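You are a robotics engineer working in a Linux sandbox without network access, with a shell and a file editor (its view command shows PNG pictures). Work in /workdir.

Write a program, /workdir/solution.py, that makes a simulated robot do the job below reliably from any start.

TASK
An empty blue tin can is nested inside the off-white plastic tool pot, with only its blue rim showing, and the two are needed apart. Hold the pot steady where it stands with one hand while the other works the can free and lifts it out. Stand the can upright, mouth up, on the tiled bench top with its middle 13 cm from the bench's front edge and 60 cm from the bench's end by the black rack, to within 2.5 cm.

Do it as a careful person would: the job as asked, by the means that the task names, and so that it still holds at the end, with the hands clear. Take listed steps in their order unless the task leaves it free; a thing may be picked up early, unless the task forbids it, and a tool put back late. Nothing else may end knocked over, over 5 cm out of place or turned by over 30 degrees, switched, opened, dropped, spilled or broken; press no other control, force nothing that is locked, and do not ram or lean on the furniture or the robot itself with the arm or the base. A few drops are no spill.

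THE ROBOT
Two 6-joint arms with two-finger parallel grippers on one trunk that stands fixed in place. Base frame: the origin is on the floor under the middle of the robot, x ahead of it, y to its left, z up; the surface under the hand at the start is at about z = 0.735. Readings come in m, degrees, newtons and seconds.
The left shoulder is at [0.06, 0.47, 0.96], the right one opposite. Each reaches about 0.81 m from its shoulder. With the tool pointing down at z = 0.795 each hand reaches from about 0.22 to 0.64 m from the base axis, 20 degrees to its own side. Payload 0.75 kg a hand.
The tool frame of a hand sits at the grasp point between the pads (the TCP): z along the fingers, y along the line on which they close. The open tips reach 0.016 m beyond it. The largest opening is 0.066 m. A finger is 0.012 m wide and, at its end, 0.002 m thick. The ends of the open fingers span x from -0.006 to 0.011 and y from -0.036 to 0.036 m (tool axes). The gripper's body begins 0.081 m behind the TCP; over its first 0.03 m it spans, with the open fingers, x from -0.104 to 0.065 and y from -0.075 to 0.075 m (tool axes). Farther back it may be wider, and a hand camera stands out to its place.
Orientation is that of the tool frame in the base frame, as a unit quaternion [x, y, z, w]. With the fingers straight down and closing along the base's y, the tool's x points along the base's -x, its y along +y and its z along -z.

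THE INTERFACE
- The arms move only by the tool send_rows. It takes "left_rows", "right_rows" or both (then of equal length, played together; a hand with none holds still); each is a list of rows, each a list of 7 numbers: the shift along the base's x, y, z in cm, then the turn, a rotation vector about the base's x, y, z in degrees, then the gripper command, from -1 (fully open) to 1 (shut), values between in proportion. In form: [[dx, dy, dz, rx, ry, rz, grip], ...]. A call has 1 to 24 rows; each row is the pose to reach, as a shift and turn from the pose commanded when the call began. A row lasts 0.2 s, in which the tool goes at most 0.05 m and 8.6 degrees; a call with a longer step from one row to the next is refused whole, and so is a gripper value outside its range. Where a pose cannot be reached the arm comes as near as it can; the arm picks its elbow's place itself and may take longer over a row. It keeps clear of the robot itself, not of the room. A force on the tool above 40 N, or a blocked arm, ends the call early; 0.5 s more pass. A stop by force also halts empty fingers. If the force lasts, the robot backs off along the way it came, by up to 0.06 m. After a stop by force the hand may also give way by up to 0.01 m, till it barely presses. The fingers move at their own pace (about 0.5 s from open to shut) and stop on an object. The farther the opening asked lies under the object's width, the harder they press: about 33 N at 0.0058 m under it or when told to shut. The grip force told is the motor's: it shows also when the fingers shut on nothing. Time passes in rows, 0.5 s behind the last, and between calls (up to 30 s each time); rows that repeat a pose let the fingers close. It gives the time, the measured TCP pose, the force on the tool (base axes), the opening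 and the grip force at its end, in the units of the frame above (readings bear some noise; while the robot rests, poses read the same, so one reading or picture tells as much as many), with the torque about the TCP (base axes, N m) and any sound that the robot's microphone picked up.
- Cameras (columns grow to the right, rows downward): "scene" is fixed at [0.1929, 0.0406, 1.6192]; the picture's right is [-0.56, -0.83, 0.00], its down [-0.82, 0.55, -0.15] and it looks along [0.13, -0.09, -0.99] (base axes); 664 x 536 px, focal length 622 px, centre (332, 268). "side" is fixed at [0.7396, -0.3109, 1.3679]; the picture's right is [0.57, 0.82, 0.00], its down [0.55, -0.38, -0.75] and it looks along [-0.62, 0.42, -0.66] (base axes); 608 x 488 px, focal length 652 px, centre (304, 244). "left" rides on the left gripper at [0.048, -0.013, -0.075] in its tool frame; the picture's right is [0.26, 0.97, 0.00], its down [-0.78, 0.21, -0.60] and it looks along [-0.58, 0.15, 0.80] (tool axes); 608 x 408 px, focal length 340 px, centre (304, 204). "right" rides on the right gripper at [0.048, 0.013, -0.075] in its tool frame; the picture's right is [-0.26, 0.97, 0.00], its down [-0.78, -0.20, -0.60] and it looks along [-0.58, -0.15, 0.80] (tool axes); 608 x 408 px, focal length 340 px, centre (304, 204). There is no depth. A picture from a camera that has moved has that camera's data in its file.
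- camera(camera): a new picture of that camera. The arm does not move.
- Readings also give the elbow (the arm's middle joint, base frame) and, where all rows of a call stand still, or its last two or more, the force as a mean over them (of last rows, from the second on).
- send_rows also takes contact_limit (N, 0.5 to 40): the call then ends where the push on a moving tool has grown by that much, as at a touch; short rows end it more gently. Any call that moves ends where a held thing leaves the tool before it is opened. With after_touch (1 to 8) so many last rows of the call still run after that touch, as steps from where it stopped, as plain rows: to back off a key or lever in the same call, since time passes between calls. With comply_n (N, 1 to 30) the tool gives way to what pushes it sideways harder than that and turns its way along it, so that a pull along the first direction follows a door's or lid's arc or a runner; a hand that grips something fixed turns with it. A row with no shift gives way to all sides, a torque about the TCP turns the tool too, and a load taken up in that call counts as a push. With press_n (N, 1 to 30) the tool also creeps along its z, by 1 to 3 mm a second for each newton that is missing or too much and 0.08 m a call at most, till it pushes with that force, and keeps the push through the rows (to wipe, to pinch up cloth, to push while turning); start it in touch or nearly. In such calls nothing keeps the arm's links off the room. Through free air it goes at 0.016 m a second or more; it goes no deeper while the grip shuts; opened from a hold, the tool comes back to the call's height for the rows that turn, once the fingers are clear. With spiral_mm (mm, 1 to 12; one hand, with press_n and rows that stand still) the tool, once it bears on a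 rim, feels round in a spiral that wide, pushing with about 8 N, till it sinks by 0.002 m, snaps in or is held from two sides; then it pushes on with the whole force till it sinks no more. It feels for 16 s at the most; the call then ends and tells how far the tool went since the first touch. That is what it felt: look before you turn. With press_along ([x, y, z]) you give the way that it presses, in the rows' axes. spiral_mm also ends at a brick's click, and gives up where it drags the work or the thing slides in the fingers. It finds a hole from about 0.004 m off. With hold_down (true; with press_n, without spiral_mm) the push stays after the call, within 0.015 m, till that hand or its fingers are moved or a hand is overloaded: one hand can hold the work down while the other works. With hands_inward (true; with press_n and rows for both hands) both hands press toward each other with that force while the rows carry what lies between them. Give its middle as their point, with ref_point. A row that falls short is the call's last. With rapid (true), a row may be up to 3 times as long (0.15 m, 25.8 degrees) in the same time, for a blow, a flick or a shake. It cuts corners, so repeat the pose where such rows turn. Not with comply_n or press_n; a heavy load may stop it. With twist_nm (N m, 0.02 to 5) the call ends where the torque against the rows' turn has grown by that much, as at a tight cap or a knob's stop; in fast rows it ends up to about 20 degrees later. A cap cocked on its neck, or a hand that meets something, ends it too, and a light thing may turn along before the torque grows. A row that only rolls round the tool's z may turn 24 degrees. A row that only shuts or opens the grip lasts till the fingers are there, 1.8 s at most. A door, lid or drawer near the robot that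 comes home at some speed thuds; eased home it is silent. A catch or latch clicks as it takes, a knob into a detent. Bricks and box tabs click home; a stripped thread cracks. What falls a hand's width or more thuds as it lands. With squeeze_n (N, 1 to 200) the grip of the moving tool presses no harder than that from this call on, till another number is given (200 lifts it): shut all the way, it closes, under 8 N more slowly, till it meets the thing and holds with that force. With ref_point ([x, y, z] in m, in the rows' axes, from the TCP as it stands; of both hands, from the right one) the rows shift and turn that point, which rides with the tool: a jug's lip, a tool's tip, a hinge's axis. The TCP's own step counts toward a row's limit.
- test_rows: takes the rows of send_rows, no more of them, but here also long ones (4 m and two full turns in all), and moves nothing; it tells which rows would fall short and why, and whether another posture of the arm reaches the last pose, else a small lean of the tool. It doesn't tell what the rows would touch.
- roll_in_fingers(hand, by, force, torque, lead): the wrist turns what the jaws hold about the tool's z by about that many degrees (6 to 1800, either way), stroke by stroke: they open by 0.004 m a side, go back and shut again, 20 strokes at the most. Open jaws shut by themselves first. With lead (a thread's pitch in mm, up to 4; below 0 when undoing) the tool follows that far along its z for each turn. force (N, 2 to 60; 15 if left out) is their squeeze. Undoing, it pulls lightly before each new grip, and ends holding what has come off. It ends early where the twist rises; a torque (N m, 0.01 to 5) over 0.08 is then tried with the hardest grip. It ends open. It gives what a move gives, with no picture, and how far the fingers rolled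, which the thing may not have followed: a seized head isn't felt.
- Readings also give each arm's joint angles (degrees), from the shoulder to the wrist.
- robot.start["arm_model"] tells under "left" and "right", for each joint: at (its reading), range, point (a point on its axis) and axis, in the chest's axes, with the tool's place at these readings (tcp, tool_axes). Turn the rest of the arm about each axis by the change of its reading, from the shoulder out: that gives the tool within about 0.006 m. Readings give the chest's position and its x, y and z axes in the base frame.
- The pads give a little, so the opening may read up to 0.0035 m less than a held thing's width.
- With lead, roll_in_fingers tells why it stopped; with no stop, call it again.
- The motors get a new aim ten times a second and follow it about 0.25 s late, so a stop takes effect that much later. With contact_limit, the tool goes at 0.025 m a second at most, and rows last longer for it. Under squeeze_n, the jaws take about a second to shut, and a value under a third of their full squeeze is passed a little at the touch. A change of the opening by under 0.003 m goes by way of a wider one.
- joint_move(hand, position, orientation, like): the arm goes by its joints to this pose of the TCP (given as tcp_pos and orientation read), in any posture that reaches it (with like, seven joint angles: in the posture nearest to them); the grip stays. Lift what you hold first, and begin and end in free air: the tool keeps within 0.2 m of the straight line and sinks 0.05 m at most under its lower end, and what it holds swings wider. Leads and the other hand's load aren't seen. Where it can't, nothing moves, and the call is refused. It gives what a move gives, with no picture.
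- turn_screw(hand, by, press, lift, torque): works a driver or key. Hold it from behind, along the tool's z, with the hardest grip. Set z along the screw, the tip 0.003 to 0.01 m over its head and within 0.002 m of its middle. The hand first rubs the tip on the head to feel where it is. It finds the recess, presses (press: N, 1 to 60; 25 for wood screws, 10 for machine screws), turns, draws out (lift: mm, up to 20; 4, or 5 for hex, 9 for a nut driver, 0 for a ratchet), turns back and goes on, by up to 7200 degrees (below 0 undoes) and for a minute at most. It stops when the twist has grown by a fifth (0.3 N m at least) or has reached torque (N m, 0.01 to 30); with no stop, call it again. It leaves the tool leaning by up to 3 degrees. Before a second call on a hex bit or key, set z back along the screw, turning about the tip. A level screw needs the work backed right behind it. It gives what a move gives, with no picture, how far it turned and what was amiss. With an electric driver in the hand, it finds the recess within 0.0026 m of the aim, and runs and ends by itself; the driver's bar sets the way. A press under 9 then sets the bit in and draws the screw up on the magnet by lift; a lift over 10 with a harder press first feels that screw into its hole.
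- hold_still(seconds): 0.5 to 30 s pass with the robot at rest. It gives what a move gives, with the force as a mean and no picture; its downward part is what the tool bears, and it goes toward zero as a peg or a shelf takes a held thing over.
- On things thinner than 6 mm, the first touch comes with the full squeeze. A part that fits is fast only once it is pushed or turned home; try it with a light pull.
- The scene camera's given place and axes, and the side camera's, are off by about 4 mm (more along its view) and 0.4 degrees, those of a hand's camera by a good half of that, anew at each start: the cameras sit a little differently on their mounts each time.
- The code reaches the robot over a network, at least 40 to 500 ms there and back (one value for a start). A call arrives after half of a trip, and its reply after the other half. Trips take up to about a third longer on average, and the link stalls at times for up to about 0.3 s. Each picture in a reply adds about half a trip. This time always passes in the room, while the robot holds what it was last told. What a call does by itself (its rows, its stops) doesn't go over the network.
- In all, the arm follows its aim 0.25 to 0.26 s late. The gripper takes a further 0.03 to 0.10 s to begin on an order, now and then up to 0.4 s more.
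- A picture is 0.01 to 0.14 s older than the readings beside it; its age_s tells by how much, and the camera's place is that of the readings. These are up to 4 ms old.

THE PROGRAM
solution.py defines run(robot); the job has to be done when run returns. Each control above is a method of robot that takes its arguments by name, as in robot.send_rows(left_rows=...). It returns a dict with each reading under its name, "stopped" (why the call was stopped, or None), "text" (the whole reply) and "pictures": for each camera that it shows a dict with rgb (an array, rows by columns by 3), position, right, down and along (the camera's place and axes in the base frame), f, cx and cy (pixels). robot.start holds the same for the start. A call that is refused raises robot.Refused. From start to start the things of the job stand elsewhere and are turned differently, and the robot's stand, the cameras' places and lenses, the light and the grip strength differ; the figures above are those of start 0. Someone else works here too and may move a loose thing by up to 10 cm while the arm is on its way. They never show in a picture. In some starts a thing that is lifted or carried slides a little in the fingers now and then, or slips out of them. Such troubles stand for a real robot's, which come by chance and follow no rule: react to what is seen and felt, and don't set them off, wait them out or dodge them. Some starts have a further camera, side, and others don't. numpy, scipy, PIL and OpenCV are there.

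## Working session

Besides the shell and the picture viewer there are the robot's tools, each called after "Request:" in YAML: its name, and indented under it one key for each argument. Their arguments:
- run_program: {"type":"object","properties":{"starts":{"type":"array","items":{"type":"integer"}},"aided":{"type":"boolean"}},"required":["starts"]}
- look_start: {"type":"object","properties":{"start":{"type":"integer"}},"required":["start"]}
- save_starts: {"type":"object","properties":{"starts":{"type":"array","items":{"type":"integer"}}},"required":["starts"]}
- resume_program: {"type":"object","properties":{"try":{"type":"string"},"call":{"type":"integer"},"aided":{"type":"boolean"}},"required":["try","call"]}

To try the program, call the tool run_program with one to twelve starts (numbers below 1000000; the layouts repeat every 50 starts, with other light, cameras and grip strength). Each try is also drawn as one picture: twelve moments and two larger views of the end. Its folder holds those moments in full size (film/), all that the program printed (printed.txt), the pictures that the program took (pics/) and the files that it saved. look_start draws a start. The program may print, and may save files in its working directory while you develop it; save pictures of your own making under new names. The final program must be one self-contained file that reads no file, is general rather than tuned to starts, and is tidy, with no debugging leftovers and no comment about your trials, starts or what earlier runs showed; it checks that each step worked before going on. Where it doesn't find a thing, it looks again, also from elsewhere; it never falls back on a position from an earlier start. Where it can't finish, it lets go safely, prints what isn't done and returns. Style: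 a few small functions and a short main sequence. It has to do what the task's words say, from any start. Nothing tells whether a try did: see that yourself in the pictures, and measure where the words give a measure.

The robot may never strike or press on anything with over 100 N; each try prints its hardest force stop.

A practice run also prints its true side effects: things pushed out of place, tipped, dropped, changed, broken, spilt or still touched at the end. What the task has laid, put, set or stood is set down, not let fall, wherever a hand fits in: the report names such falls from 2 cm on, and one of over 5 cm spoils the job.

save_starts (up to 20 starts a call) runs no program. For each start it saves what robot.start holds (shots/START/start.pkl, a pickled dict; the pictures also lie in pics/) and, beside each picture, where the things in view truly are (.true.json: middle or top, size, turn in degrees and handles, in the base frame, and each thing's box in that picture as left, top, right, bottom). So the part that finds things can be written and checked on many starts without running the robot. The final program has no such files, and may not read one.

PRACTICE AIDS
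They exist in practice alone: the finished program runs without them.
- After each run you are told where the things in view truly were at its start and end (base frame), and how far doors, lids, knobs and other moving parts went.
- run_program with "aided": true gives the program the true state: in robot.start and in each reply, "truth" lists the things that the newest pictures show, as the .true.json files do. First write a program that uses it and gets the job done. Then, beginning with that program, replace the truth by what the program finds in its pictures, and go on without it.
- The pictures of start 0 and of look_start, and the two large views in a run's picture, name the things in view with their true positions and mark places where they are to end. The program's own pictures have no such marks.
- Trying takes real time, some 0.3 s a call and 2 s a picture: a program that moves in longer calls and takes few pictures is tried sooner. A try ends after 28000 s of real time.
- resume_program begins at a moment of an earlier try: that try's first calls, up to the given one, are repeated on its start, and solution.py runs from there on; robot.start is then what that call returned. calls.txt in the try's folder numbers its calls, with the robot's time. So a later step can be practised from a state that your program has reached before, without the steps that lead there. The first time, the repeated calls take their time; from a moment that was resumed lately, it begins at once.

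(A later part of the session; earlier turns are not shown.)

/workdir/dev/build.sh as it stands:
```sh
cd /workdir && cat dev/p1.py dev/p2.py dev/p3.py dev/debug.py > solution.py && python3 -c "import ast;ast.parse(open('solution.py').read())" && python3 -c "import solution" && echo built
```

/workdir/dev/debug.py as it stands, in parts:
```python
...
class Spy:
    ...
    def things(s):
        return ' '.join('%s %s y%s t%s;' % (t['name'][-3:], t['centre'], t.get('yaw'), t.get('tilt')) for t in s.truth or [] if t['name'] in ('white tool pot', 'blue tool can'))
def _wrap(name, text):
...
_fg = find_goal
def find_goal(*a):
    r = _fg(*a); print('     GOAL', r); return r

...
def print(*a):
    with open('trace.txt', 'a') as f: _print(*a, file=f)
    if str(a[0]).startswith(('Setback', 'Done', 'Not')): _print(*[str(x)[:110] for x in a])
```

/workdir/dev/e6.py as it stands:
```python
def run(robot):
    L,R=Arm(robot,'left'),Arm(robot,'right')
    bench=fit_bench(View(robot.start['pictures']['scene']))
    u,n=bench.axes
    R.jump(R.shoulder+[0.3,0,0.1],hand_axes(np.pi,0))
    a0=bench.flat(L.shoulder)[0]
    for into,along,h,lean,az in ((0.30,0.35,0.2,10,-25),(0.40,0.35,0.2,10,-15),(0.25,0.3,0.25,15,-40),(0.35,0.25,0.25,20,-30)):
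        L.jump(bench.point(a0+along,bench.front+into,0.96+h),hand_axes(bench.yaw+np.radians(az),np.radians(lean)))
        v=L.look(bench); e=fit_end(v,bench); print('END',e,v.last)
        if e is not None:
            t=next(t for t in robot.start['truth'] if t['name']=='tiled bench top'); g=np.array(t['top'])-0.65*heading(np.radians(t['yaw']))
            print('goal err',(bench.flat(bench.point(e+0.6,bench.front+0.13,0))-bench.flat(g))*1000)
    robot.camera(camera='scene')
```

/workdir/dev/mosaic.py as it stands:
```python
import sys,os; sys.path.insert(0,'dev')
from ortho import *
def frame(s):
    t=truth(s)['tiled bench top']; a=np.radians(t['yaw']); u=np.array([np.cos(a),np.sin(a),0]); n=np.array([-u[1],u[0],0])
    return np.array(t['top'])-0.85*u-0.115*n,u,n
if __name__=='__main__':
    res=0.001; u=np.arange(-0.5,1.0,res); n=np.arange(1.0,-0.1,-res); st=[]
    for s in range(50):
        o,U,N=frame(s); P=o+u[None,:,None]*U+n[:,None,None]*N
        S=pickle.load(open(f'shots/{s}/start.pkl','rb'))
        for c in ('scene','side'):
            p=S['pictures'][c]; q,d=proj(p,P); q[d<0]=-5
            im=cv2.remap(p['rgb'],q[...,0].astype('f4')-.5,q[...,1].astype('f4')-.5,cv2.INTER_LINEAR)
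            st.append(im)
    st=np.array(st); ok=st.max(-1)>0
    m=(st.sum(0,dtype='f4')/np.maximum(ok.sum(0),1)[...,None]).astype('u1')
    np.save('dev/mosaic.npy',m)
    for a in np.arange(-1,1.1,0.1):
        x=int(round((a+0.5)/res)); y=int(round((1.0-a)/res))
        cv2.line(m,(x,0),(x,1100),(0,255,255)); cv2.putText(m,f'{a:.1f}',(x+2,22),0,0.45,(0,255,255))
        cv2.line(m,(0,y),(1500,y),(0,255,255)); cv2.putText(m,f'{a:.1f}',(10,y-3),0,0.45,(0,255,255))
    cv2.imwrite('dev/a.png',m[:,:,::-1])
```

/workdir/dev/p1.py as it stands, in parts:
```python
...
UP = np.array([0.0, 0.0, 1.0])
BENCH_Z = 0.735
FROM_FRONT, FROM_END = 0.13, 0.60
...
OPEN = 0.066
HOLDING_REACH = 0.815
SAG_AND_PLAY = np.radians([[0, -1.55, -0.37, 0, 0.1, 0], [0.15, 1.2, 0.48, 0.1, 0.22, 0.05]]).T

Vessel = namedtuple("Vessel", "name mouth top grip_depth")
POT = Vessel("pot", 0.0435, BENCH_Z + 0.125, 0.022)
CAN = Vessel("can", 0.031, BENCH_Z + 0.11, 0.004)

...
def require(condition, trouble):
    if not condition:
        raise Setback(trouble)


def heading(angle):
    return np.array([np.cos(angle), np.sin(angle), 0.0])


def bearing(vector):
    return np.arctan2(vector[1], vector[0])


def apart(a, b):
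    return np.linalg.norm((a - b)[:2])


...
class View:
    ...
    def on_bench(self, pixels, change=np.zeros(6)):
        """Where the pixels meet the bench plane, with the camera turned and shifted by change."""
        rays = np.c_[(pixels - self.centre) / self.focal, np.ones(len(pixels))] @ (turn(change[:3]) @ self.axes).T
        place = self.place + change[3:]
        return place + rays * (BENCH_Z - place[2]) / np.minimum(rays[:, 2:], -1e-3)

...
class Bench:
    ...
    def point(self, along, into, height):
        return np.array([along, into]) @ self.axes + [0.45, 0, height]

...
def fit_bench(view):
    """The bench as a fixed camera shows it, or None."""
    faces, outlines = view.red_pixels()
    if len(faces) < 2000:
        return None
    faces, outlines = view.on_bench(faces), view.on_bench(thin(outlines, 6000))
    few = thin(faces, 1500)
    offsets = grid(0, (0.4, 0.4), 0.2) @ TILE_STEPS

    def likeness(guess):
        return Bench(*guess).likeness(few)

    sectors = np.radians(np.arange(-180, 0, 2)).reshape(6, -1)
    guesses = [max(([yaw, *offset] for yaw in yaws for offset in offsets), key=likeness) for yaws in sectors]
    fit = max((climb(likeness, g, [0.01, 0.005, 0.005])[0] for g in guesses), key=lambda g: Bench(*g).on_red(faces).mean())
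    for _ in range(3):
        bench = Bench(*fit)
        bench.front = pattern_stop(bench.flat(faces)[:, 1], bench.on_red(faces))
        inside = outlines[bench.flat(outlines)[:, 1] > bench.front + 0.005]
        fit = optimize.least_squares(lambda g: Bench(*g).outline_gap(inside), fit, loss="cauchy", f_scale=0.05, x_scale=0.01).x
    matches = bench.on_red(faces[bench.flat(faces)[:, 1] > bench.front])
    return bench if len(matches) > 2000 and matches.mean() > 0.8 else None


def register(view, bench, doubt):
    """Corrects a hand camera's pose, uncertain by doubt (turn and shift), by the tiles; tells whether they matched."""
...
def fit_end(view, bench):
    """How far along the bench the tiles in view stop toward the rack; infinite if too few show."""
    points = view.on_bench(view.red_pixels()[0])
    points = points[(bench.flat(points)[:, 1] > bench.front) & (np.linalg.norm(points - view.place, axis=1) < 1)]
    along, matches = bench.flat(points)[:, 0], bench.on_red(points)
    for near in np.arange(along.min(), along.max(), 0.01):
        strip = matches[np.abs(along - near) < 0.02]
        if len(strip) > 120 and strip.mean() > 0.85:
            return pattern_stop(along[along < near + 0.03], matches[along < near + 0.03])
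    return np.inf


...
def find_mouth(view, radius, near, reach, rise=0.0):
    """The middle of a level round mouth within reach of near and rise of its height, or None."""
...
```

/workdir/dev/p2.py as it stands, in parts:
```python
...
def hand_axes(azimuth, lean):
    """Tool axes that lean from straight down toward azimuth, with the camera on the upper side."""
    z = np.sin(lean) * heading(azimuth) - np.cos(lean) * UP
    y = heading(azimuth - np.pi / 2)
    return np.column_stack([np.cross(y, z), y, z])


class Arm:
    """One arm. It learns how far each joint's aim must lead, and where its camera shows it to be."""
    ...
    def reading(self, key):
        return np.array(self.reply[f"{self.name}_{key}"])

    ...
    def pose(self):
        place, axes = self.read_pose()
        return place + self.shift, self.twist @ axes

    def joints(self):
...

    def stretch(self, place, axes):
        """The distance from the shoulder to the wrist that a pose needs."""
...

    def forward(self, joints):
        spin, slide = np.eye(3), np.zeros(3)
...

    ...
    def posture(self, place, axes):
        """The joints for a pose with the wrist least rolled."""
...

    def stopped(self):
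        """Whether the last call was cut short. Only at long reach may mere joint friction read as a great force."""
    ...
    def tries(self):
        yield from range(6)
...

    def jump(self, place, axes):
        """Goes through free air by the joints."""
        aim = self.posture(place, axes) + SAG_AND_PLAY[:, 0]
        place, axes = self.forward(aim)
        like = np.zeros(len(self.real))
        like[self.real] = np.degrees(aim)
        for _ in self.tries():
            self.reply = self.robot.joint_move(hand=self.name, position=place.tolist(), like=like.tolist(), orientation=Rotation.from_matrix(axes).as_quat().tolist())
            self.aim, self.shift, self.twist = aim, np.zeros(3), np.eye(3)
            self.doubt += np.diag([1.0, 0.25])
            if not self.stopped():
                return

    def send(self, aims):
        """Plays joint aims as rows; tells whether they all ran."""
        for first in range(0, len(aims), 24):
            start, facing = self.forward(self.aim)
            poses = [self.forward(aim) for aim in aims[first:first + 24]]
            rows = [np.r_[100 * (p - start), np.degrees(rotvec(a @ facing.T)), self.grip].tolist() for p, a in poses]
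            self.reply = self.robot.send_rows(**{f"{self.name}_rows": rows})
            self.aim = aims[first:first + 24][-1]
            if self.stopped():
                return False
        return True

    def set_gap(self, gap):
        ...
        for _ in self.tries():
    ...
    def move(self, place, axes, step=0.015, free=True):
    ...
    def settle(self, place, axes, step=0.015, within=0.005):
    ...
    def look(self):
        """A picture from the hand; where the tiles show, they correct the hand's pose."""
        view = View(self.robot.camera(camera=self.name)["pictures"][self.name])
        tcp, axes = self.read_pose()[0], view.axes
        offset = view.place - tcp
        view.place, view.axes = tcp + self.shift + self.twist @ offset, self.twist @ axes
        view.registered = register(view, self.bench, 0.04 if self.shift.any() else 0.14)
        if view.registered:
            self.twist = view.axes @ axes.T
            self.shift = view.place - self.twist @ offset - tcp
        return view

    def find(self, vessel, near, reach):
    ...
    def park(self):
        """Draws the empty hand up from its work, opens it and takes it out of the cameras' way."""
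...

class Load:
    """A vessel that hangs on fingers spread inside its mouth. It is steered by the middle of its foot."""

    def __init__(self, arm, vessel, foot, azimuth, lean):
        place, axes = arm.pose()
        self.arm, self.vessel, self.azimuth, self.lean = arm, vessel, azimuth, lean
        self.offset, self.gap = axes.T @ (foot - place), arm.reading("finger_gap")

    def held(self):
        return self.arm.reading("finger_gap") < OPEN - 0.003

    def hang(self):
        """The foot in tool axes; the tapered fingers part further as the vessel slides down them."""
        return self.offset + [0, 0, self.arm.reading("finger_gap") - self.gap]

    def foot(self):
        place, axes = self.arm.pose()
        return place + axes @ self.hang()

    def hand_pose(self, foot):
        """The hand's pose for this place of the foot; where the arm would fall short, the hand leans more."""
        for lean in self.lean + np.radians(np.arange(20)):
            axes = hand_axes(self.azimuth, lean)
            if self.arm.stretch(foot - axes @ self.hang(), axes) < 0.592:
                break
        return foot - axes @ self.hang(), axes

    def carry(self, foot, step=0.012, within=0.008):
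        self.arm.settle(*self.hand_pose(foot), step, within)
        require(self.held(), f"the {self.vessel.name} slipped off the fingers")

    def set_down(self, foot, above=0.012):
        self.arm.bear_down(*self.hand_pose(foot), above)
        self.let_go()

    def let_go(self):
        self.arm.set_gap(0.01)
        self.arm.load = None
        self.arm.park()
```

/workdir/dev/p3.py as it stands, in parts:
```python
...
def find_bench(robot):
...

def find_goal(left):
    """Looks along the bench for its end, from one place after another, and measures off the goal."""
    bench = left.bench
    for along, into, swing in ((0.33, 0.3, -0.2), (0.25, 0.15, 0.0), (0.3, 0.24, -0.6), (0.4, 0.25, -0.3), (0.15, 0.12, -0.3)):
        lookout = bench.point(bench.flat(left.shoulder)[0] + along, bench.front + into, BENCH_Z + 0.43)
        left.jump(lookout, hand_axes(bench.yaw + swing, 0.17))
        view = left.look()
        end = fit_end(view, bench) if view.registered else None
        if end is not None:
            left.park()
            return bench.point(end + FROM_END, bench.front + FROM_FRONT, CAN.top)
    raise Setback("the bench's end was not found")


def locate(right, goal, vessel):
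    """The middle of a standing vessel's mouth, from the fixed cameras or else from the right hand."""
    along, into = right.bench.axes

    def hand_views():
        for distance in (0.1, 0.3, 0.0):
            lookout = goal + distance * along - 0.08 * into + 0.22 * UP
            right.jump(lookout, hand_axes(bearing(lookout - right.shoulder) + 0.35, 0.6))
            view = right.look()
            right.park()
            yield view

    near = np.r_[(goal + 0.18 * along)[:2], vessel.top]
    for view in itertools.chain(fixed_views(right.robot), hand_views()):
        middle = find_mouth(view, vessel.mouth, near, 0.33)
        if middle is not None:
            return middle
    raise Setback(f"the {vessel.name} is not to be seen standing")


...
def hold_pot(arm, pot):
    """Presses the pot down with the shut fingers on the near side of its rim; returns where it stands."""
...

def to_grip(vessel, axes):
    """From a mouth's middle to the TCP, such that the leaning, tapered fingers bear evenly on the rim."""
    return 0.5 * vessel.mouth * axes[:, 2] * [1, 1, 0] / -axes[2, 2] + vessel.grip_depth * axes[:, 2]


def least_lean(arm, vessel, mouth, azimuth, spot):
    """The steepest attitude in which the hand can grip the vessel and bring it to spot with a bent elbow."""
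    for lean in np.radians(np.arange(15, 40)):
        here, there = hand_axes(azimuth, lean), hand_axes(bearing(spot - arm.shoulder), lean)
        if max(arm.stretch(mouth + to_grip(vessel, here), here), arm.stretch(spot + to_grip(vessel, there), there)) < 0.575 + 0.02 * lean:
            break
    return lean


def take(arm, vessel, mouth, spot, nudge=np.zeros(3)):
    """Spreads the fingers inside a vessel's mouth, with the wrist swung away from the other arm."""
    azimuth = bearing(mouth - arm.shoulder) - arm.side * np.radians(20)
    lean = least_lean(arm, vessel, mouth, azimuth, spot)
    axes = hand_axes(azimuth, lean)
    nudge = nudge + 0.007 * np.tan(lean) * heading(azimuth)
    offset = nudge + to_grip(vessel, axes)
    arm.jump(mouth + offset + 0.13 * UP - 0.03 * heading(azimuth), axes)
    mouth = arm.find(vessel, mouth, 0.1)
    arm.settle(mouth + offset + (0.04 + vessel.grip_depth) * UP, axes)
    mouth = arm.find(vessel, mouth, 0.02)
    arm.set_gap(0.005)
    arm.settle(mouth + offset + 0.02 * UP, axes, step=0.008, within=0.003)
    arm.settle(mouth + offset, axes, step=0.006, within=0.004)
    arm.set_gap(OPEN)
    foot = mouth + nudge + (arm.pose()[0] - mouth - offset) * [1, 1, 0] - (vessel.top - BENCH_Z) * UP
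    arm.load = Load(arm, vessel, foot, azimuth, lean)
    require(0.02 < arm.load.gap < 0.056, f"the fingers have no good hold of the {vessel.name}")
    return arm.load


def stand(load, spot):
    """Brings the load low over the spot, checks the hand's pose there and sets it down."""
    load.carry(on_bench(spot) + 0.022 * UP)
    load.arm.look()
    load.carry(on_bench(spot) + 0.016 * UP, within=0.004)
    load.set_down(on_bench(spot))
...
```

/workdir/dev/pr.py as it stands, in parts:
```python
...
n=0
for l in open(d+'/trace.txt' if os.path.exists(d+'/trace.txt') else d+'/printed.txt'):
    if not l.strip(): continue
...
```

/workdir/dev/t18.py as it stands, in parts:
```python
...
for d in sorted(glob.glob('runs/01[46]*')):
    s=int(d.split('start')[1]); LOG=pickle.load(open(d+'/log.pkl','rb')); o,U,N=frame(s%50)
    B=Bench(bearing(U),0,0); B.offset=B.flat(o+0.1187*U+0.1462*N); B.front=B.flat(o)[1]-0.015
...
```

```bash
cd /workdir; cp dev/p2.py dev/p2_016.py; cp dev/p3.py dev/p3_016.py; python3 - <<'E'
def rep(s,a,b):
    assert s.count(a)==1,(s.count(a),a); return s.replace(a,b)
s=open('dev/p1.py').read()
s=rep(s,'''stop toward the rack; infinite if too few show."""''','''stop toward the rack, or None if too few show."""''')
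s=rep(s,"    return np.inf\n","    return None\n")
s=rep(s,"BENCH_Z + 0.11, 0.004)","BENCH_Z + 0.11, 0.003)")
s=rep(s,"HOLDING_REACH = 0.815\n","""HOLDING_REACH = 0.815
EASY_STRETCH = 0.562
EVEN_LEAN = np.radians(21)
LOOKOUTS = ((0.46, -0.03, -0.45, 0.4), (0.42, 0.05, -0.35, 0.25), (0.38, 0.11, -0.25, 0.17),
            (0.32, 0.14, -0.25, 0.17), (0.26, 0.14, -0.35, 0.17), (0.3, 0.05, -0.55, 0.17))
""")
open('dev/p1.py','w').write(s)

s=open('dev/p2.py').read()
a=s.index('    def jump('); b=s.index('    def send(')
s=s[:a]+'''    def jump(self, place, axes):
        """Goes through free air by the joints; where the robot plans no way, by even steps of all joints."""
        aim = self.posture(place, axes) + SAG_AND_PLAY[:, 0]
        place, axes = self.forward(aim)
        like = np.zeros(len(self.real))
        like[self.real] = np.degrees(aim)
        self.shift, self.twist = np.zeros(3), np.eye(3)
        self.doubt += np.diag([1.0, 0.25])
        for _ in self.tries():
            try:
                self.reply = self.robot.joint_move(hand=self.name, position=place.tolist(), like=like.tolist(),
                                                   orientation=Rotation.from_matrix(axes).as_quat().tolist())
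            except self.robot.Refused:
                print("REFUSED jump")  #DBG
                if self.send(np.linspace(self.aim, aim, 48)):
                    return
            else:
                self.aim = aim
                if not self.stopped():
                    return

'''+s[b:]
s=rep(s,"register(view, self.bench, 0.04 if self.shift.any() else 0.14)","register(view, self.bench, (0.025, 0.006) if self.shift.any() else (0.06, 0.012))")
a=s.index('class Load:'); b=s.index('    def carry(')
s=s[:a]+'''class Load:
    """A vessel that hangs on fingers spread inside its mouth. It is steered by the middle of its foot."""

    def __init__(self, arm, vessel, mouth, azimuth, lean):
        place, axes = arm.pose()
        self.arm, self.vessel, self.azimuth, self.lean = arm, vessel, azimuth, lean
        self.offset, self.gap = axes.T @ (mouth - place), arm.reading("finger_gap")
        swing = 0.5 * (lean - EVEN_LEAN) * heading(azimuth)
        self.body = axes.T @ (swing - UP) * (vessel.top - BENCH_Z)

    def held(self):
        return self.arm.reading("finger_gap") < OPEN - 0.003

    def hang(self):
        """The foot in tool axes; the tapered fingers part further as the vessel slides down them."""
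        return self.offset + self.body + [0, 0, self.arm.reading("finger_gap") - self.gap]

    def foot(self):
        place, axes = self.arm.pose()
        return place + axes @ self.hang()

    def look(self):
        """Corrects by a picture where the hand is and how the vessel hangs on it."""
        view = self.arm.look()
        axes = self.arm.pose()[1]
        expected = self.foot() - axes @ self.body
        mouth = find_mouth(view, self.vessel.mouth, expected, 0.012, rise=0.009)
        print("     held", None if mouth is None else ((mouth - expected) * 1000).round(1))  #DBG
        if mouth is not None:
            self.offset += axes.T @ ((mouth - expected) * [1, 1, 0])

    def hand_pose(self, foot):
        """The hand's pose for this place of the foot; it leans more where the elbow would get too straight."""
        for lean in self.lean + np.radians(np.arange(0, 20, 0.25)):
            axes = hand_axes(self.azimuth, lean)
            if self.arm.stretch(foot - axes @ self.hang(), axes) < EASY_STRETCH:
                break
        return foot - axes @ self.hang(), axes

'''+s[b:]
open('dev/p2.py','w').write(s)

s=open('dev/p3.py').read()
a=s.index('def find_goal('); b=s.index('def locate(')
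s=s[:a]+'''def find_goal(left):
    """Pans along the bench toward the rack, so that its end shows in several pictures, and measures off the goal."""
    bench, ends = left.bench, []
    for along, into, swing, lean in LOOKOUTS:
        go = left.move if left.shift.any() else left.jump
        go(left.shoulder + np.array([along, into]) @ bench.axes + 0.2 * UP, hand_axes(bench.yaw + swing, lean))
        view = left.look()
        end = fit_end(view, bench) if view.registered else None
        if end is not None:
            ends.append(end)
    left.park()
    print("     ENDS", (np.array(ends) * 1000).round(0))  #DBG
    agreed = [end for end in ends if sum(abs(end - other) < 0.012 for other in ends) > 1]
    require(agreed, "the bench's end was not found")
    end = np.median([end for end in agreed if end < min(agreed) + 0.02])
    return bench.point(end + FROM_END, bench.front + FROM_FRONT, CAN.top)


'''+s[b:]
a=s.index('def to_grip(')
s=s[:a]+'''def to_grip(vessel, axes):
    """From a mouth's middle to the TCP, such that the leaning, tapered fingers bear evenly on the rim."""
    return 0.4 * vessel.mouth * axes[:, 2] * [1, 1, 0] / -axes[2, 2] + vessel.grip_depth * axes[:, 2]


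def least_lean(arm, vessel, mouth, azimuth, spot):
    """The steepest attitude in which the hand can grip the vessel and bring it to spot with a bent elbow."""
    for lean in EVEN_LEAN + np.radians(np.arange(12)):
        ends = (mouth, hand_axes(azimuth, lean)), (spot, hand_axes(bearing(spot - arm.shoulder), lean))
        if all(arm.stretch(place + to_grip(vessel, axes), axes) < EASY_STRETCH for place, axes in ends):
            break
    return lean


def take(arm, vessel, mouth, spot):
    """Spreads the fingers inside a vessel's mouth, with the wrist swung away from the other arm."""
    azimuth = bearing(mouth - arm.shoulder) - arm.side * np.radians(20)
    lean = least_lean(arm, vessel, mouth, azimuth, spot)
    axes = hand_axes(azimuth, lean)
    offset = to_grip(vessel, axes)
    arm.jump(mouth + offset + 0.13 * UP - 0.03 * heading(azimuth), axes)
    mouth = arm.find(vessel, mouth, 0.1)
    arm.settle(mouth + offset + (0.06 + vessel.grip_depth) * UP, axes, within=0.008)
    mouth = arm.find(vessel, mouth, 0.02)
    arm.set_gap(0.005)
    arm.settle(mouth + offset + (0.024 + vessel.grip_depth) * UP, axes, step=0.008, within=0.003)
    arm.move(mouth + offset, axes, step=0.006, free=False)
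    require(arm.pose()[0][2] < mouth[2] + offset[2] + 0.007, f"the fingers do not get into the {vessel.name}")
    arm.set_gap(OPEN)
    arm.load = Load(arm, vessel, mouth + (arm.pose()[0] - mouth - offset) * [1, 1, 0], azimuth, lean)
    require(0.02 < arm.load.gap < 0.056, f"the fingers have no good hold of the {vessel.name}")
    arm.load.look()
    return arm.load


def stand(load, spot):
    """Brings the load low over the spot, looks how it hangs there and sets it down."""
    load.carry(on_bench(spot) + 0.022 * UP)
    load.look()
    load.carry(on_bench(spot) + 0.016 * UP, within=0.004)
    load.set_down(on_bench(spot))


def slide_pot(arm, pot, can, slide):
    """Slides the pot over the bench by the can inside it."""
    load = take(arm, CAN, can, can + slide)
    way = heading(bearing(slide))
    for place in (pot, pot + slide + 0.009 * way, pot + slide):
        load.carry(on_bench(place) + 0.012 * UP, step=0.006, within=0.004)
    load.set_down(on_bench(pot + slide) + 0.004 * UP, above=0.004)


def move_can_out(taker, holder, pot, can, spot):
    """Holds the pot, lifts the can out of it and stands it on the spot."""
    held = hold_pot(holder, pot)
    rest = holder.reading("tcp_pos")
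    load = take(taker, CAN, can + held - pot, spot)
    require(np.linalg.norm(taker.reply[f"{holder.name}_tcp_pos"] - rest) < 0.006, "the holding fingers slid off the pot")
    foot = on_bench(held) + 0.004 * heading(bearing(holder.pose()[1][:, 2]))
    load.carry(foot + 0.02 * UP, step=0.006)
    load.carry(foot + 0.08 * UP, step=0.01)
    load.carry(foot + 0.15 * UP, step=0.01)
    holder.park()
    clear = on_bench(foot + (spot - foot) * min(1, 0.115 / apart(spot, foot)))
    load.azimuth = bearing(spot - taker.shoulder)
    load.carry(clear + 0.15 * UP)
    load.carry(clear + 0.03 * UP)
    stand(load, spot)


def shift(arm, vessel, mouth, spot):
    load = take(arm, vessel, mouth, spot)
    load.carry(load.foot() + 0.022 * UP, step=0.006)
    stand(load, spot)


def clear_away(arms):
    """Sets down whatever is held, where it is, and parks both hands."""
    for arm in arms:
        if arm.load and arm.load.held():
            foot = arm.load.foot()
            arm.load.set_down(on_bench(foot), above=foot[2] - BENCH_Z)
        elif arm.load:
            arm.load.let_go()
    for arm in arms:
        arm.park()


def nearest_first(arms, place):
    return sorted(arms, key=lambda arm: apart(place, arm.shoulder))


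def advance(left, right, job):
    """Looks at how things stand and does the next step; true when none is left."""
    if job.goal is None:
        left.bench = right.bench = find_bench(left.robot)
        job.goal = find_goal(left)
    pot, can = locate(right, job.goal, POT), locate(right, job.goal, CAN)
    taker, holder = nearest_first((left, right), can)
    nested, too_far, room = apart(pot, can) < 0.04, apart(pot, holder.shoulder) - job.reach, apart(pot, job.goal)
    spot = job.goal + np.clip(0.105 - room, 0, 0.008) * heading(bearing(job.goal - pot))
    if nested and too_far > 0.01:
        job.home = pot if job.home is None else job.home
        slide_pot(taker, pot, can, (too_far + 0.005) * heading(bearing(holder.shoulder - pot)))
    elif nested and room < 0.087:
        slide_pot(taker, pot, can, (0.1 - room) * heading(bearing(pot - job.goal)))
    elif nested:
        job.reach -= 0.02
        move_can_out(taker, holder, pot, can, spot)
    elif apart(can, job.goal) > 0.015:
        shift(taker, CAN, can, spot)
    elif job.home is not None and apart(pot, job.home) > 0.015:
        shift(nearest_first((left, right), pot)[0], POT, pot, job.home)
    else:
        return True
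    return False


def run(robot):
    left, right = Arm(robot, "left"), Arm(robot, "right")
    job = SimpleNamespace(goal=None, home=None, reach=HOLDING_REACH)
    for _ in range(8):
        try:
            clear_away((left, right))
            if advance(left, right, job):
                print("Done")
                return
        except (Setback, robot.Refused) as trouble:
            print(f"Setback: {trouble}")
    clear_away((left, right))
    print("Not done")
'''
open('dev/p3.py','w').write(s)
s=open('dev/debug.py').read()
s=s.replace("('Setback', 'Done', 'Not')","('Setback', 'Done', 'Not', 'REFUSED')")
open('dev/debug.py','w').write(s)
E
cat > dev/res.py <<'E'
"""Summary of runs: python3 dev/res.py NNN"""
import sys,glob,pickle,re; sys.path.insert(0,'dev')
import numpy as np
from mosaic import frame
for d in sorted(sum((glob.glob(f'runs/{a}_*') for a in sys.argv[1:]),[]),key=lambda d:(d[5:8],int(d.split('start')[1]))):
    s=int(d.split('start')[1]); o,U,N=frame(s%50); g=o+0.2*U+0.115*N
    T=open(d+'/trace.txt').read(); L=pickle.load(open(d+'/log.pkl','rb'))
    ends=re.search(r'ENDS (\[.*\])',T); G=re.search(r'GOAL \[(.*)\]',T)
    ge=(np.array(G.group(1).split(),float)-g)@np.array([U,N]).T*1000 if G else None
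    tr={}; tilt=0
    for n,a,r in L:
        for t in r.get('truth',[]): tr[t['name']]=t
        tilt=max(tilt,tr.get('blue tool can',{}).get('tilt',0) or 0)
    c=tr.get('blue tool can'); ce=((np.array(c['centre'])-g)@np.array([U,N]).T*1000).round(0) if c else None
    print(d[5:],'L%d'%(s%50),'ends',re.sub(r'[\s.]+',' ',ends.group(1)) if ends else None,'goal err',None if ge is None else ge.round(0),'can err',ce,'maxtilt',tilt,'stops',T.count('STOP'),'leans',re.findall(r'lean (2[1-9]|3\d)\b',T)[1:],'held',re.sub(r'\s+',' ',' '.join(re.findall(r'held (.*)',T))))
E
sh dev/build.sh
```

```text
built
```

Request:
run_program:
  starts: [1,32,35,28,38,19]
  aided: true

```text
start 1: the program ran to its end; ended at 113 s after 63 calls; force stops 0; side effects: none; picture: runs/018_start1/film.png
truly, at the start (base frame, m): white tool pot middle [0.434, -0.033, 0.798], turned -45.0 degrees; blue tool can middle [0.438, -0.036, 0.794], turned -45.0 degrees; tiled bench top top [0.813, -0.318, 0.735], turned -45.0 degrees; green carrier bag middle [0.581, 0.279, 0.762]; brown scrap board middle [0.58, 0.311, 0.746], turned -70.0 degrees; yellow scrap board middle [0.651, 0.266, 0.758], turned -13.0 degrees; key scrap board middle [0.651, 0.233, 0.746], turned -35.0 degrees
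truly, at the end (base frame, m): white tool pot middle [0.435, -0.035, 0.798], turned -44.0 degrees; blue tool can middle [0.35, 0.14, 0.79], turned -39.0 degrees; white woven sack middle [0.621, 0.67, 0.846], turned -45.0 degrees
Done

start 32: the program ran to its end; ended at 275 s after 144 calls; force stops 0; side effects: none; picture: runs/018_start32/film.png
truly, at the start (base frame, m): white tool pot middle [0.646, -0.235, 0.798], turned -45.0 degrees; blue tool can middle [0.649, -0.239, 0.794], turned -45.0 degrees; tiled bench top top [0.849, -0.424, 0.735], turned -45.0 degrees; green carrier bag middle [0.616, 0.173, 0.762]; brown scrap board middle [0.615, 0.205, 0.746], turned -70.0 degrees; yellow scrap board middle [0.686, 0.16, 0.758], turned -13.0 degrees; key scrap board middle [0.686, 0.127, 0.746], turned -35.0 degrees
truly, at the end (base frame, m): white tool pot middle [0.642, -0.236, 0.798], turned -51.0 degrees; blue tool can middle [0.394, 0.028, 0.79], turned -37.0 degrees; white woven sack middle [0.656, 0.564, 0.846], turned -45.0 degrees
truly, parts that move: cooker less key slides from 0 (shut) to 1 (open) mm: -0 at the start, -0 to -0 on the way, -0 at the end; red clip jaw turns from 0 (shut) to 28 (open) degrees: -0 at the start, -0 to -0 on the way, -0 at the end; black clip jaw turns from 0 (shut) to 28 (open) degrees: -0 at the start, -0 to -0 on the way, -0 at the end; long nose pliers handle turns from 0 (shut) to 32 (open) degrees: 0 at the start, 0 to 0 on the way, 0 at the end
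Done

start 35: the program ran to its end; ended at 137 s after 69 calls; force stops 0; side effects: none; picture: runs/018_start35/film.png
truly, at the start (base frame, m): white tool pot middle [0.557, 0.02, 0.798], turned -45.0 degrees; blue tool can middle [0.561, 0.016, 0.794], turned -45.0 degrees; tiled bench top top [0.849, -0.354, 0.735], turned -45.0 degrees; green carrier bag middle [0.616, 0.244, 0.762]; brown scrap board middle [0.615, 0.276, 0.746], turned -70.0 degrees; yellow scrap board middle [0.686, 0.231, 0.758], turned -13.0 degrees; key scrap board middle [0.686, 0.198, 0.746], turned -35.0 degrees
truly, at the end (base frame, m): white tool pot middle [0.559, 0.026, 0.798], turned -40.0 degrees; blue tool can middle [0.391, 0.103, 0.79], turned -38.0 degrees
Done

start 28: the program ran to its end; ended at 117 s after 67 calls; force stops 0; side effects: none; picture: runs/018_start28/film.png
truly, at the start (base frame, m): white tool pot middle [0.602, -0.121, 0.798], turned -45.0 degrees; blue tool can middle [0.605, -0.124, 0.794], turned -45.0 degrees; tiled bench top top [0.813, -0.318, 0.735], turned -45.0 degrees; green carrier bag middle [0.58, 0.279, 0.762]; brown scrap board middle [0.58, 0.311, 0.746], turned -70.0 degrees; key scrap board middle [0.65, 0.234, 0.746], turned -35.0 degrees; yellow scrap board middle [0.65, 0.266, 0.758], turned -13.0 degrees
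truly, at the end (base frame, m): white tool pot middle [0.603, -0.121, 0.798], turned -43.0 degrees; blue tool can middle [0.354, 0.139, 0.79], turned -30.0 degrees; tiled bench top top [0.813, -0.318, 0.735], turned -45.0 degrees; white woven sack middle [0.62, 0.671, 0.846], turned -45.0 degrees
truly, parts that move: cooker more key slides from 0 (shut) to 1 (open) mm: -0 at the start, -0 to -0 on the way, -0 at the end; long nose pliers handle turns from 0 (shut) to 32 (open) degrees: 0 at the start, 0 to 0 on the way, 0 at the end
Done

start 38: the program ran to its end; ended at 121 s after 65 calls; force stops 0; side effects: none; picture: runs/018_start38/film.png
truly, at the start (base frame, m): white tool pot middle [0.483, -0.002, 0.798], turned -45.0 degrees; blue tool can middle [0.486, -0.006, 0.794], turned -45.0 degrees; tiled bench top top [0.884, -0.389, 0.735], turned -45.0 degrees; green carrier bag middle [0.651, 0.209, 0.762]
truly, at the end (base frame, m): white tool pot middle [0.487, -0.005, 0.798], turned -43.0 degrees; blue tool can middle [0.42, 0.081, 0.79], turned -49.0 degrees
Done

start 19: the program ran to its end; ended at 121 s after 67 calls; force stops 0; side effects: none; picture: runs/018_start19/film.png
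truly, at the start (base frame, m): white tool pot middle [0.414, -0.052, 0.798], turned -45.0 degrees; blue tool can middle [0.418, -0.056, 0.794], turned -45.0 degrees; tiled bench top top [0.813, -0.318, 0.735], turned -45.0 degrees; green carrier bag middle [0.58, 0.279, 0.762]; brown scrap board middle [0.58, 0.311, 0.746], turned -70.0 degrees; yellow scrap board middle [0.65, 0.266, 0.758], turned -13.0 degrees; key scrap board middle [0.65, 0.234, 0.746], turned -35.0 degrees
truly, at the end (base frame, m): white tool pot middle [0.417, -0.056, 0.798], turned -43.0 degrees; blue tool can middle [0.35, 0.132, 0.79], turned -42.0 degrees
Done
```

```bash
cd /workdir; python3 dev/res.py 018; python3 dev/pr.py runs/018_start35 34 62 | grep -v "^mouth" | sed 's/y-[0-9]* //g; s/\] \[[-0-9. ]*\] F/] F/' | cut -c1-150
```

```text
018_start1 L1 ends [-509 -768 -768 -769 -770 -770 ] goal err [-1.  3.] can err [-1. -4.] maxtilt 7 stops 0 leans ['32'] held [ 1.3 -0.4 0.2] [0.1 1.4 1.6]
018_start19 L19 ends [-507 -764 -765 -766 -767 -766 ] goal err [ 2. -0.] can err [ 4. -9.] maxtilt 5 stops 0 leans ['32'] held None [-0.2 1.6 2.6]
018_start28 L28 ends [-510 -767 -767 -769 -770 -769 ] goal err [-0. -2.] can err [ 2. -1.] maxtilt 7 stops 0 leans ['32'] held [3.2 1.3 0.8] [0.6 1.1 2.1]
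018_start32 L32 ends [-476 -664 -666 -664 -672 ] goal err [ 3. -2.] can err [ 9. -2.] maxtilt 12 stops 0 leans ['25', '21', '21', '26'] held [-5.3 -0. 0.4] None [-2.6 -0.9 -0.4] [-1.1 -1.2 2.9] [-1.1 2.3 1.3] None None
018_start35 L35 ends [-531 -720 -720 -722 -723 -723 ] goal err [-5. -3.] can err [ 3. -1.] maxtilt 16 stops 0 leans ['32'] held [-0.1 -2.3 0.9] [ 2.4 -1.1 3.5]
018_start38 L38 ends [-601 -663 -664 -665 -666 -665 ] goal err [ 4. -0.] can err [-10.   4.] maxtilt 11 stops 0 leans ['31'] held None [0.8 1.9 1.6]
34 t62 L move [.5599 .0116 .9058] err [-1.7 .3 -5.5] F [-21.6 18. .7] gap .066 | pot [.557 .02 .798] t0; can [.561 .017 .794] t0;
35 t62 L look True q 1.00 25084 twist [-1.8 -.5 1.1] shift [-7.9 1.9 11.]
35 t62 L find can [.5546 .0198 .8475] score .97 moved [-1. -0. 2.1]
36 t65 L set_gap .005 at [.557 .0099 .9005] F [-11.7 8.4 1.5] gap .0055 | pot [.557 .02 .798] t0; can [.561 .017 .794] t0;
37 t67 L move [.5589 .0115 .8719] err [2.1 3.2 -.5] F [-8.9 7.4 3.7] gap .0055 | pot [.557 .02 .798] t0; can [.561 .017 .794] t0;
38 t68 L move [.5589 .0115 .8719] err [.1 1.8 -2.5] F [-24.9 20.8 -.3] gap .0055 | pot [.557 .02 .798] t0; can [.561 .017 .794] t0;
39 t70 L move [.5589 .0115 .8719] err [-.2 1. -4.5] F [6.5 -3.5 -1.6] gap .0055 | pot [.558 .02 .798] t0; can [.561 .017 .794] t0;
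40 t72 L move [.5589 .0115 .8719] err [-.3 1.1 -5.1] F [25.3 -20.3 -1.5] gap .0055 | pot [.558 .02 .798] t0; can [.561 .017 .794] t0;
41 t74 L move [.5589 .0115 .8449] err [-.1 -3.4 5.7] F [4.1 -2.9 5.7] gap .0055 | pot [.558 .02 .798] t0; can [.561 .017 .794] t0;
42 t80 L set_gap .066 at [.5601 .0099 .853] F [-10.8 10.3 .7] gap .0343 | pot [.559 .019 .798] t0; can [.563 .013 .794] t0;
43 t80 L look True q 1.00 18073 twist [-2.3 -0. 1.] shift [-6.2 3.3 9.9]
held [-.1 -2.3 .9]
44 t84 L move [.5484 .0338 .8701] err [-1.8 -4. -9.3] F [25.5 -22.9 -6.9] gap .0387 | pot [.558 .022 .799] t2; can [.555 .022 .801] t9;
45 t86 L move [.5484 .0338 .8701] err [-.8 .1 -1.9] F [13.2 -12.4 -9.3] gap .0387 | pot [.557 .025 .799] t2; can [.556 .027 .808] t9;
46 t88 L move [.5455 .0393 .9332] err [.8 2.7 -.4] F [1.7 -1.9 -11.8] gap .0387 | pot [.558 .025 .799] t2; can [.555 .033 .874] t11;
47 t91 L move [.5417 .0466 1.0017] err [1.8 1.5 .9] F [11.5 -9.3 -6.3] gap .039 | pot [.558 .025 .799] t2; can [.555 .037 .944] t15;
48 t93 R move [.5054 -.0037 .8752] err [.1 .1 -1.] F [11.1 10.9 -9.7] gap .0 | pot [.559 .026 .798] t0; can [.555 .037 .945] t15;
49 t96 R move [.458 -.0311 .9479] err [.7 .5 4.2] F [12. 12.6 -6.6] gap .0 | pot [.559 .026 .798] t0; can [.555 .037 .947] t15;
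50 t99 R set_gap .066 at [.4585 -.0298 .9532] F [3.5 3.2 1.2] gap .066 | pot [.559 .026 .798] t0; can [.556 .037 .948] t16;
51 t102 R jump [.3401 -.4698 1.0899] err [1.9 .1 2.5] q [.2 -14.8 0. 99.7 -.2 94.4 89.6] lean 0
52 t105 L move [.4474 .0785 1.0046] err [-2.6 -1.3 5.6] F [14.6 -13.8 -3.2] gap .039 | pot [.559 .026 .798] t0; can [.45 .071 .95] t7;
53 t109 L move [.4474 .0785 .8846] err [.4 -.6 3.4] F [.7 -1.1 3.6] gap .039 | pot [.559 .026 .798] t0; can [.453 .072 .828] t6;
54 t112 L move [.382 .1109 .8766] err [.7 .6 1.7] F [12.7 -11.1 -7.3] gap .039 | pot [.559 .026 .798] t0; can [.388 .105 .818] t6;
55 t112 L look True q 1.00 20862 twist [-2.4 -.7 1.3] shift [-8.6 1.2 11.8]
held [2.4 -1.1 3.5]
56 t115 L move [.3796 .1119 .8706] err [-.6 .1 1.7] F [1.2 -2.2 3.9] gap .0393 | pot [.559 .026 .798] t0; can [.386 .107 .81] t6;
57 t116 L move [.3795 .112 .8669] err [-.8 1.6 -1.8] F [-3.9 6.3 2.1] gap .0393 | pot [.559 .026 .798] t0; can [.386 .109 .802] t5;
58 t118 L move [.3795 .112 .8629] err [-.9 1.4 -2.7] F [-9.1 8.3 1.2] gap .0393 | pot [.559 .026 .798] t0; can [.386 .109 .797] t5;
59 t119 L move [.3795 .112 .8589] err [.9 -.4 -.5] F [1.3 -1. 4.5] gap .0393 | pot [.559 .026 .798] t0; can [.388 .107 .796] t5;
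60 t121 L move [.3795 .112 .8549] err [1.5 -.2 .6] F [1.5 -.3 5.4] gap .0393 | pot [.559 .026 .798] t0; can [.388 .107 .793] t5;
61 t122 L move [.3795 .112 .8509] err [3. -.7 4.2] F [1.5 .4 9.3] gap .0393 | pot [.559 .026 .798] t0; can [.389 .106 .792] t4;
62 t124 L move [.3795 .112 .8469] err [3.6 -1.9 8.] F [.2 1. 13.3] gap .0393 | pot [.559 .026 .798] t0; can [.389 .106 .792] t4;
```

View /workdir/runs/018_start38/film.png

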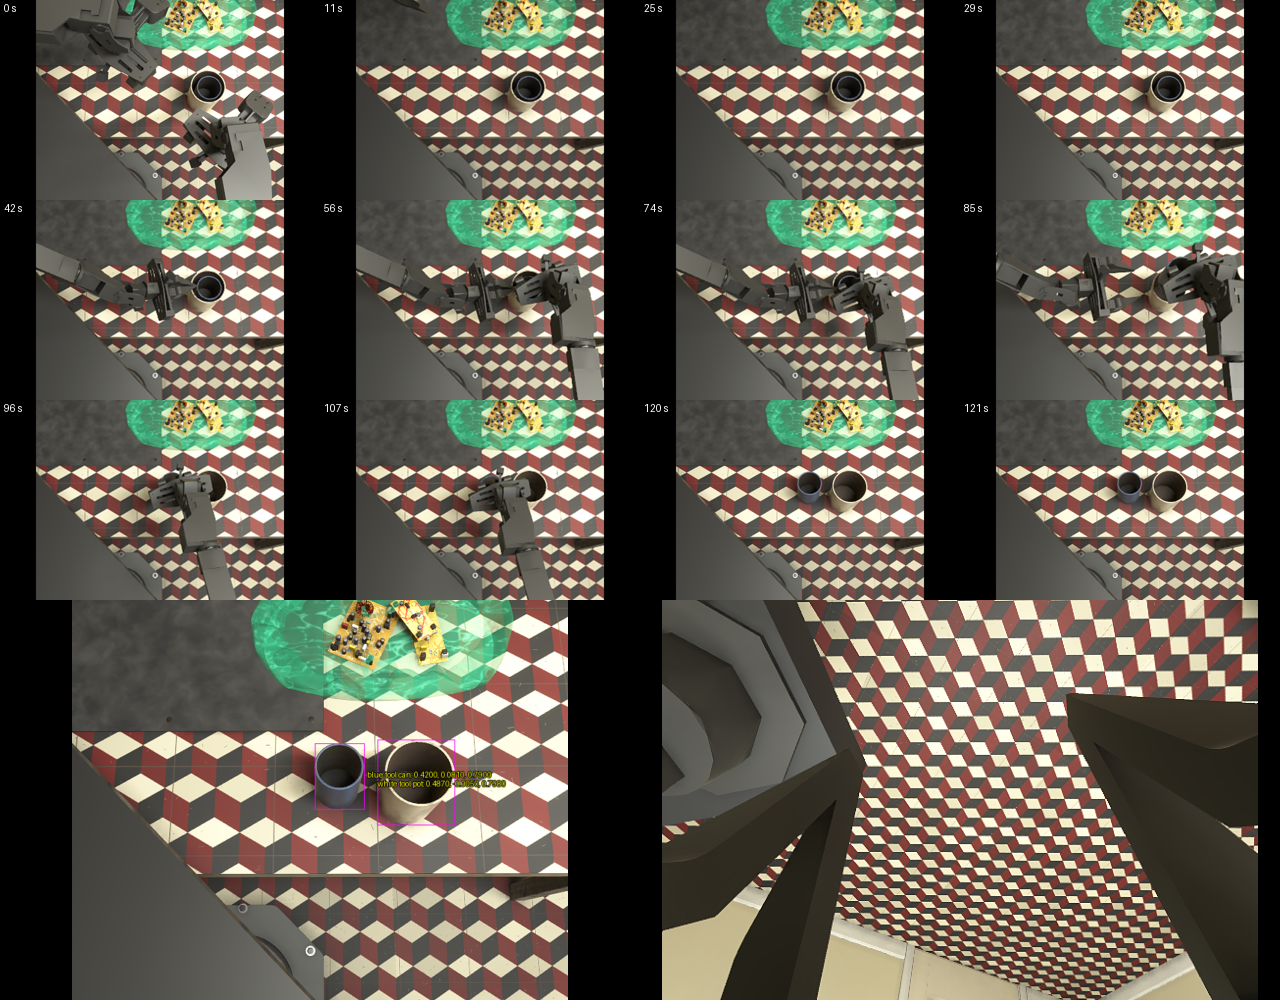

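```bash
cd /workdir; python3 - <<'E'
def rep(s,a,b):
    assert s.count(a)==1,(s.count(a),a); return s.replace(a,b)
s=open('dev/p3.py').read()
s=rep(s,'''    load.carry(foot + 0.02 * UP, step=0.006)
    load.carry(foot + 0.08 * UP, step=0.01)
    load.carry(foot + 0.15 * UP, step=0.01)
''','''    for height, share_inside in ((0.018, 1.0), (0.07, 0.5), (0.15, 0.0)):
        load.carry(load.centred(foot + height * UP, share_inside), step=0.008)
''')
s=rep(s,"        load.carry(on_bench(place) + 0.012 * UP, step=0.006, within=0.004)\n    load.set_down(on_bench(pot + slide) + 0.004 * UP, above=0.004)",
"        load.carry(load.centred(on_bench(place) + 0.014 * UP, 1.0), step=0.006, within=0.004)\n    load.set_down(load.foot() - 0.01 * UP, above=0.006)")
open('dev/p3.py','w').write(s)
s=open('dev/p2.py').read()
s=rep(s,'''    def carry(''','''    def centred(self, foot, share):
        """The place for the foot that keeps this lowest share of the slanting vessel centred over foot."""
        return foot + self.hand_pose(foot)[1] @ self.body * [share / 2, share / 2, 0]

    def carry(''')
open('dev/p2.py','w').write(s)
E
sh dev/build.sh
```

```text
built
```

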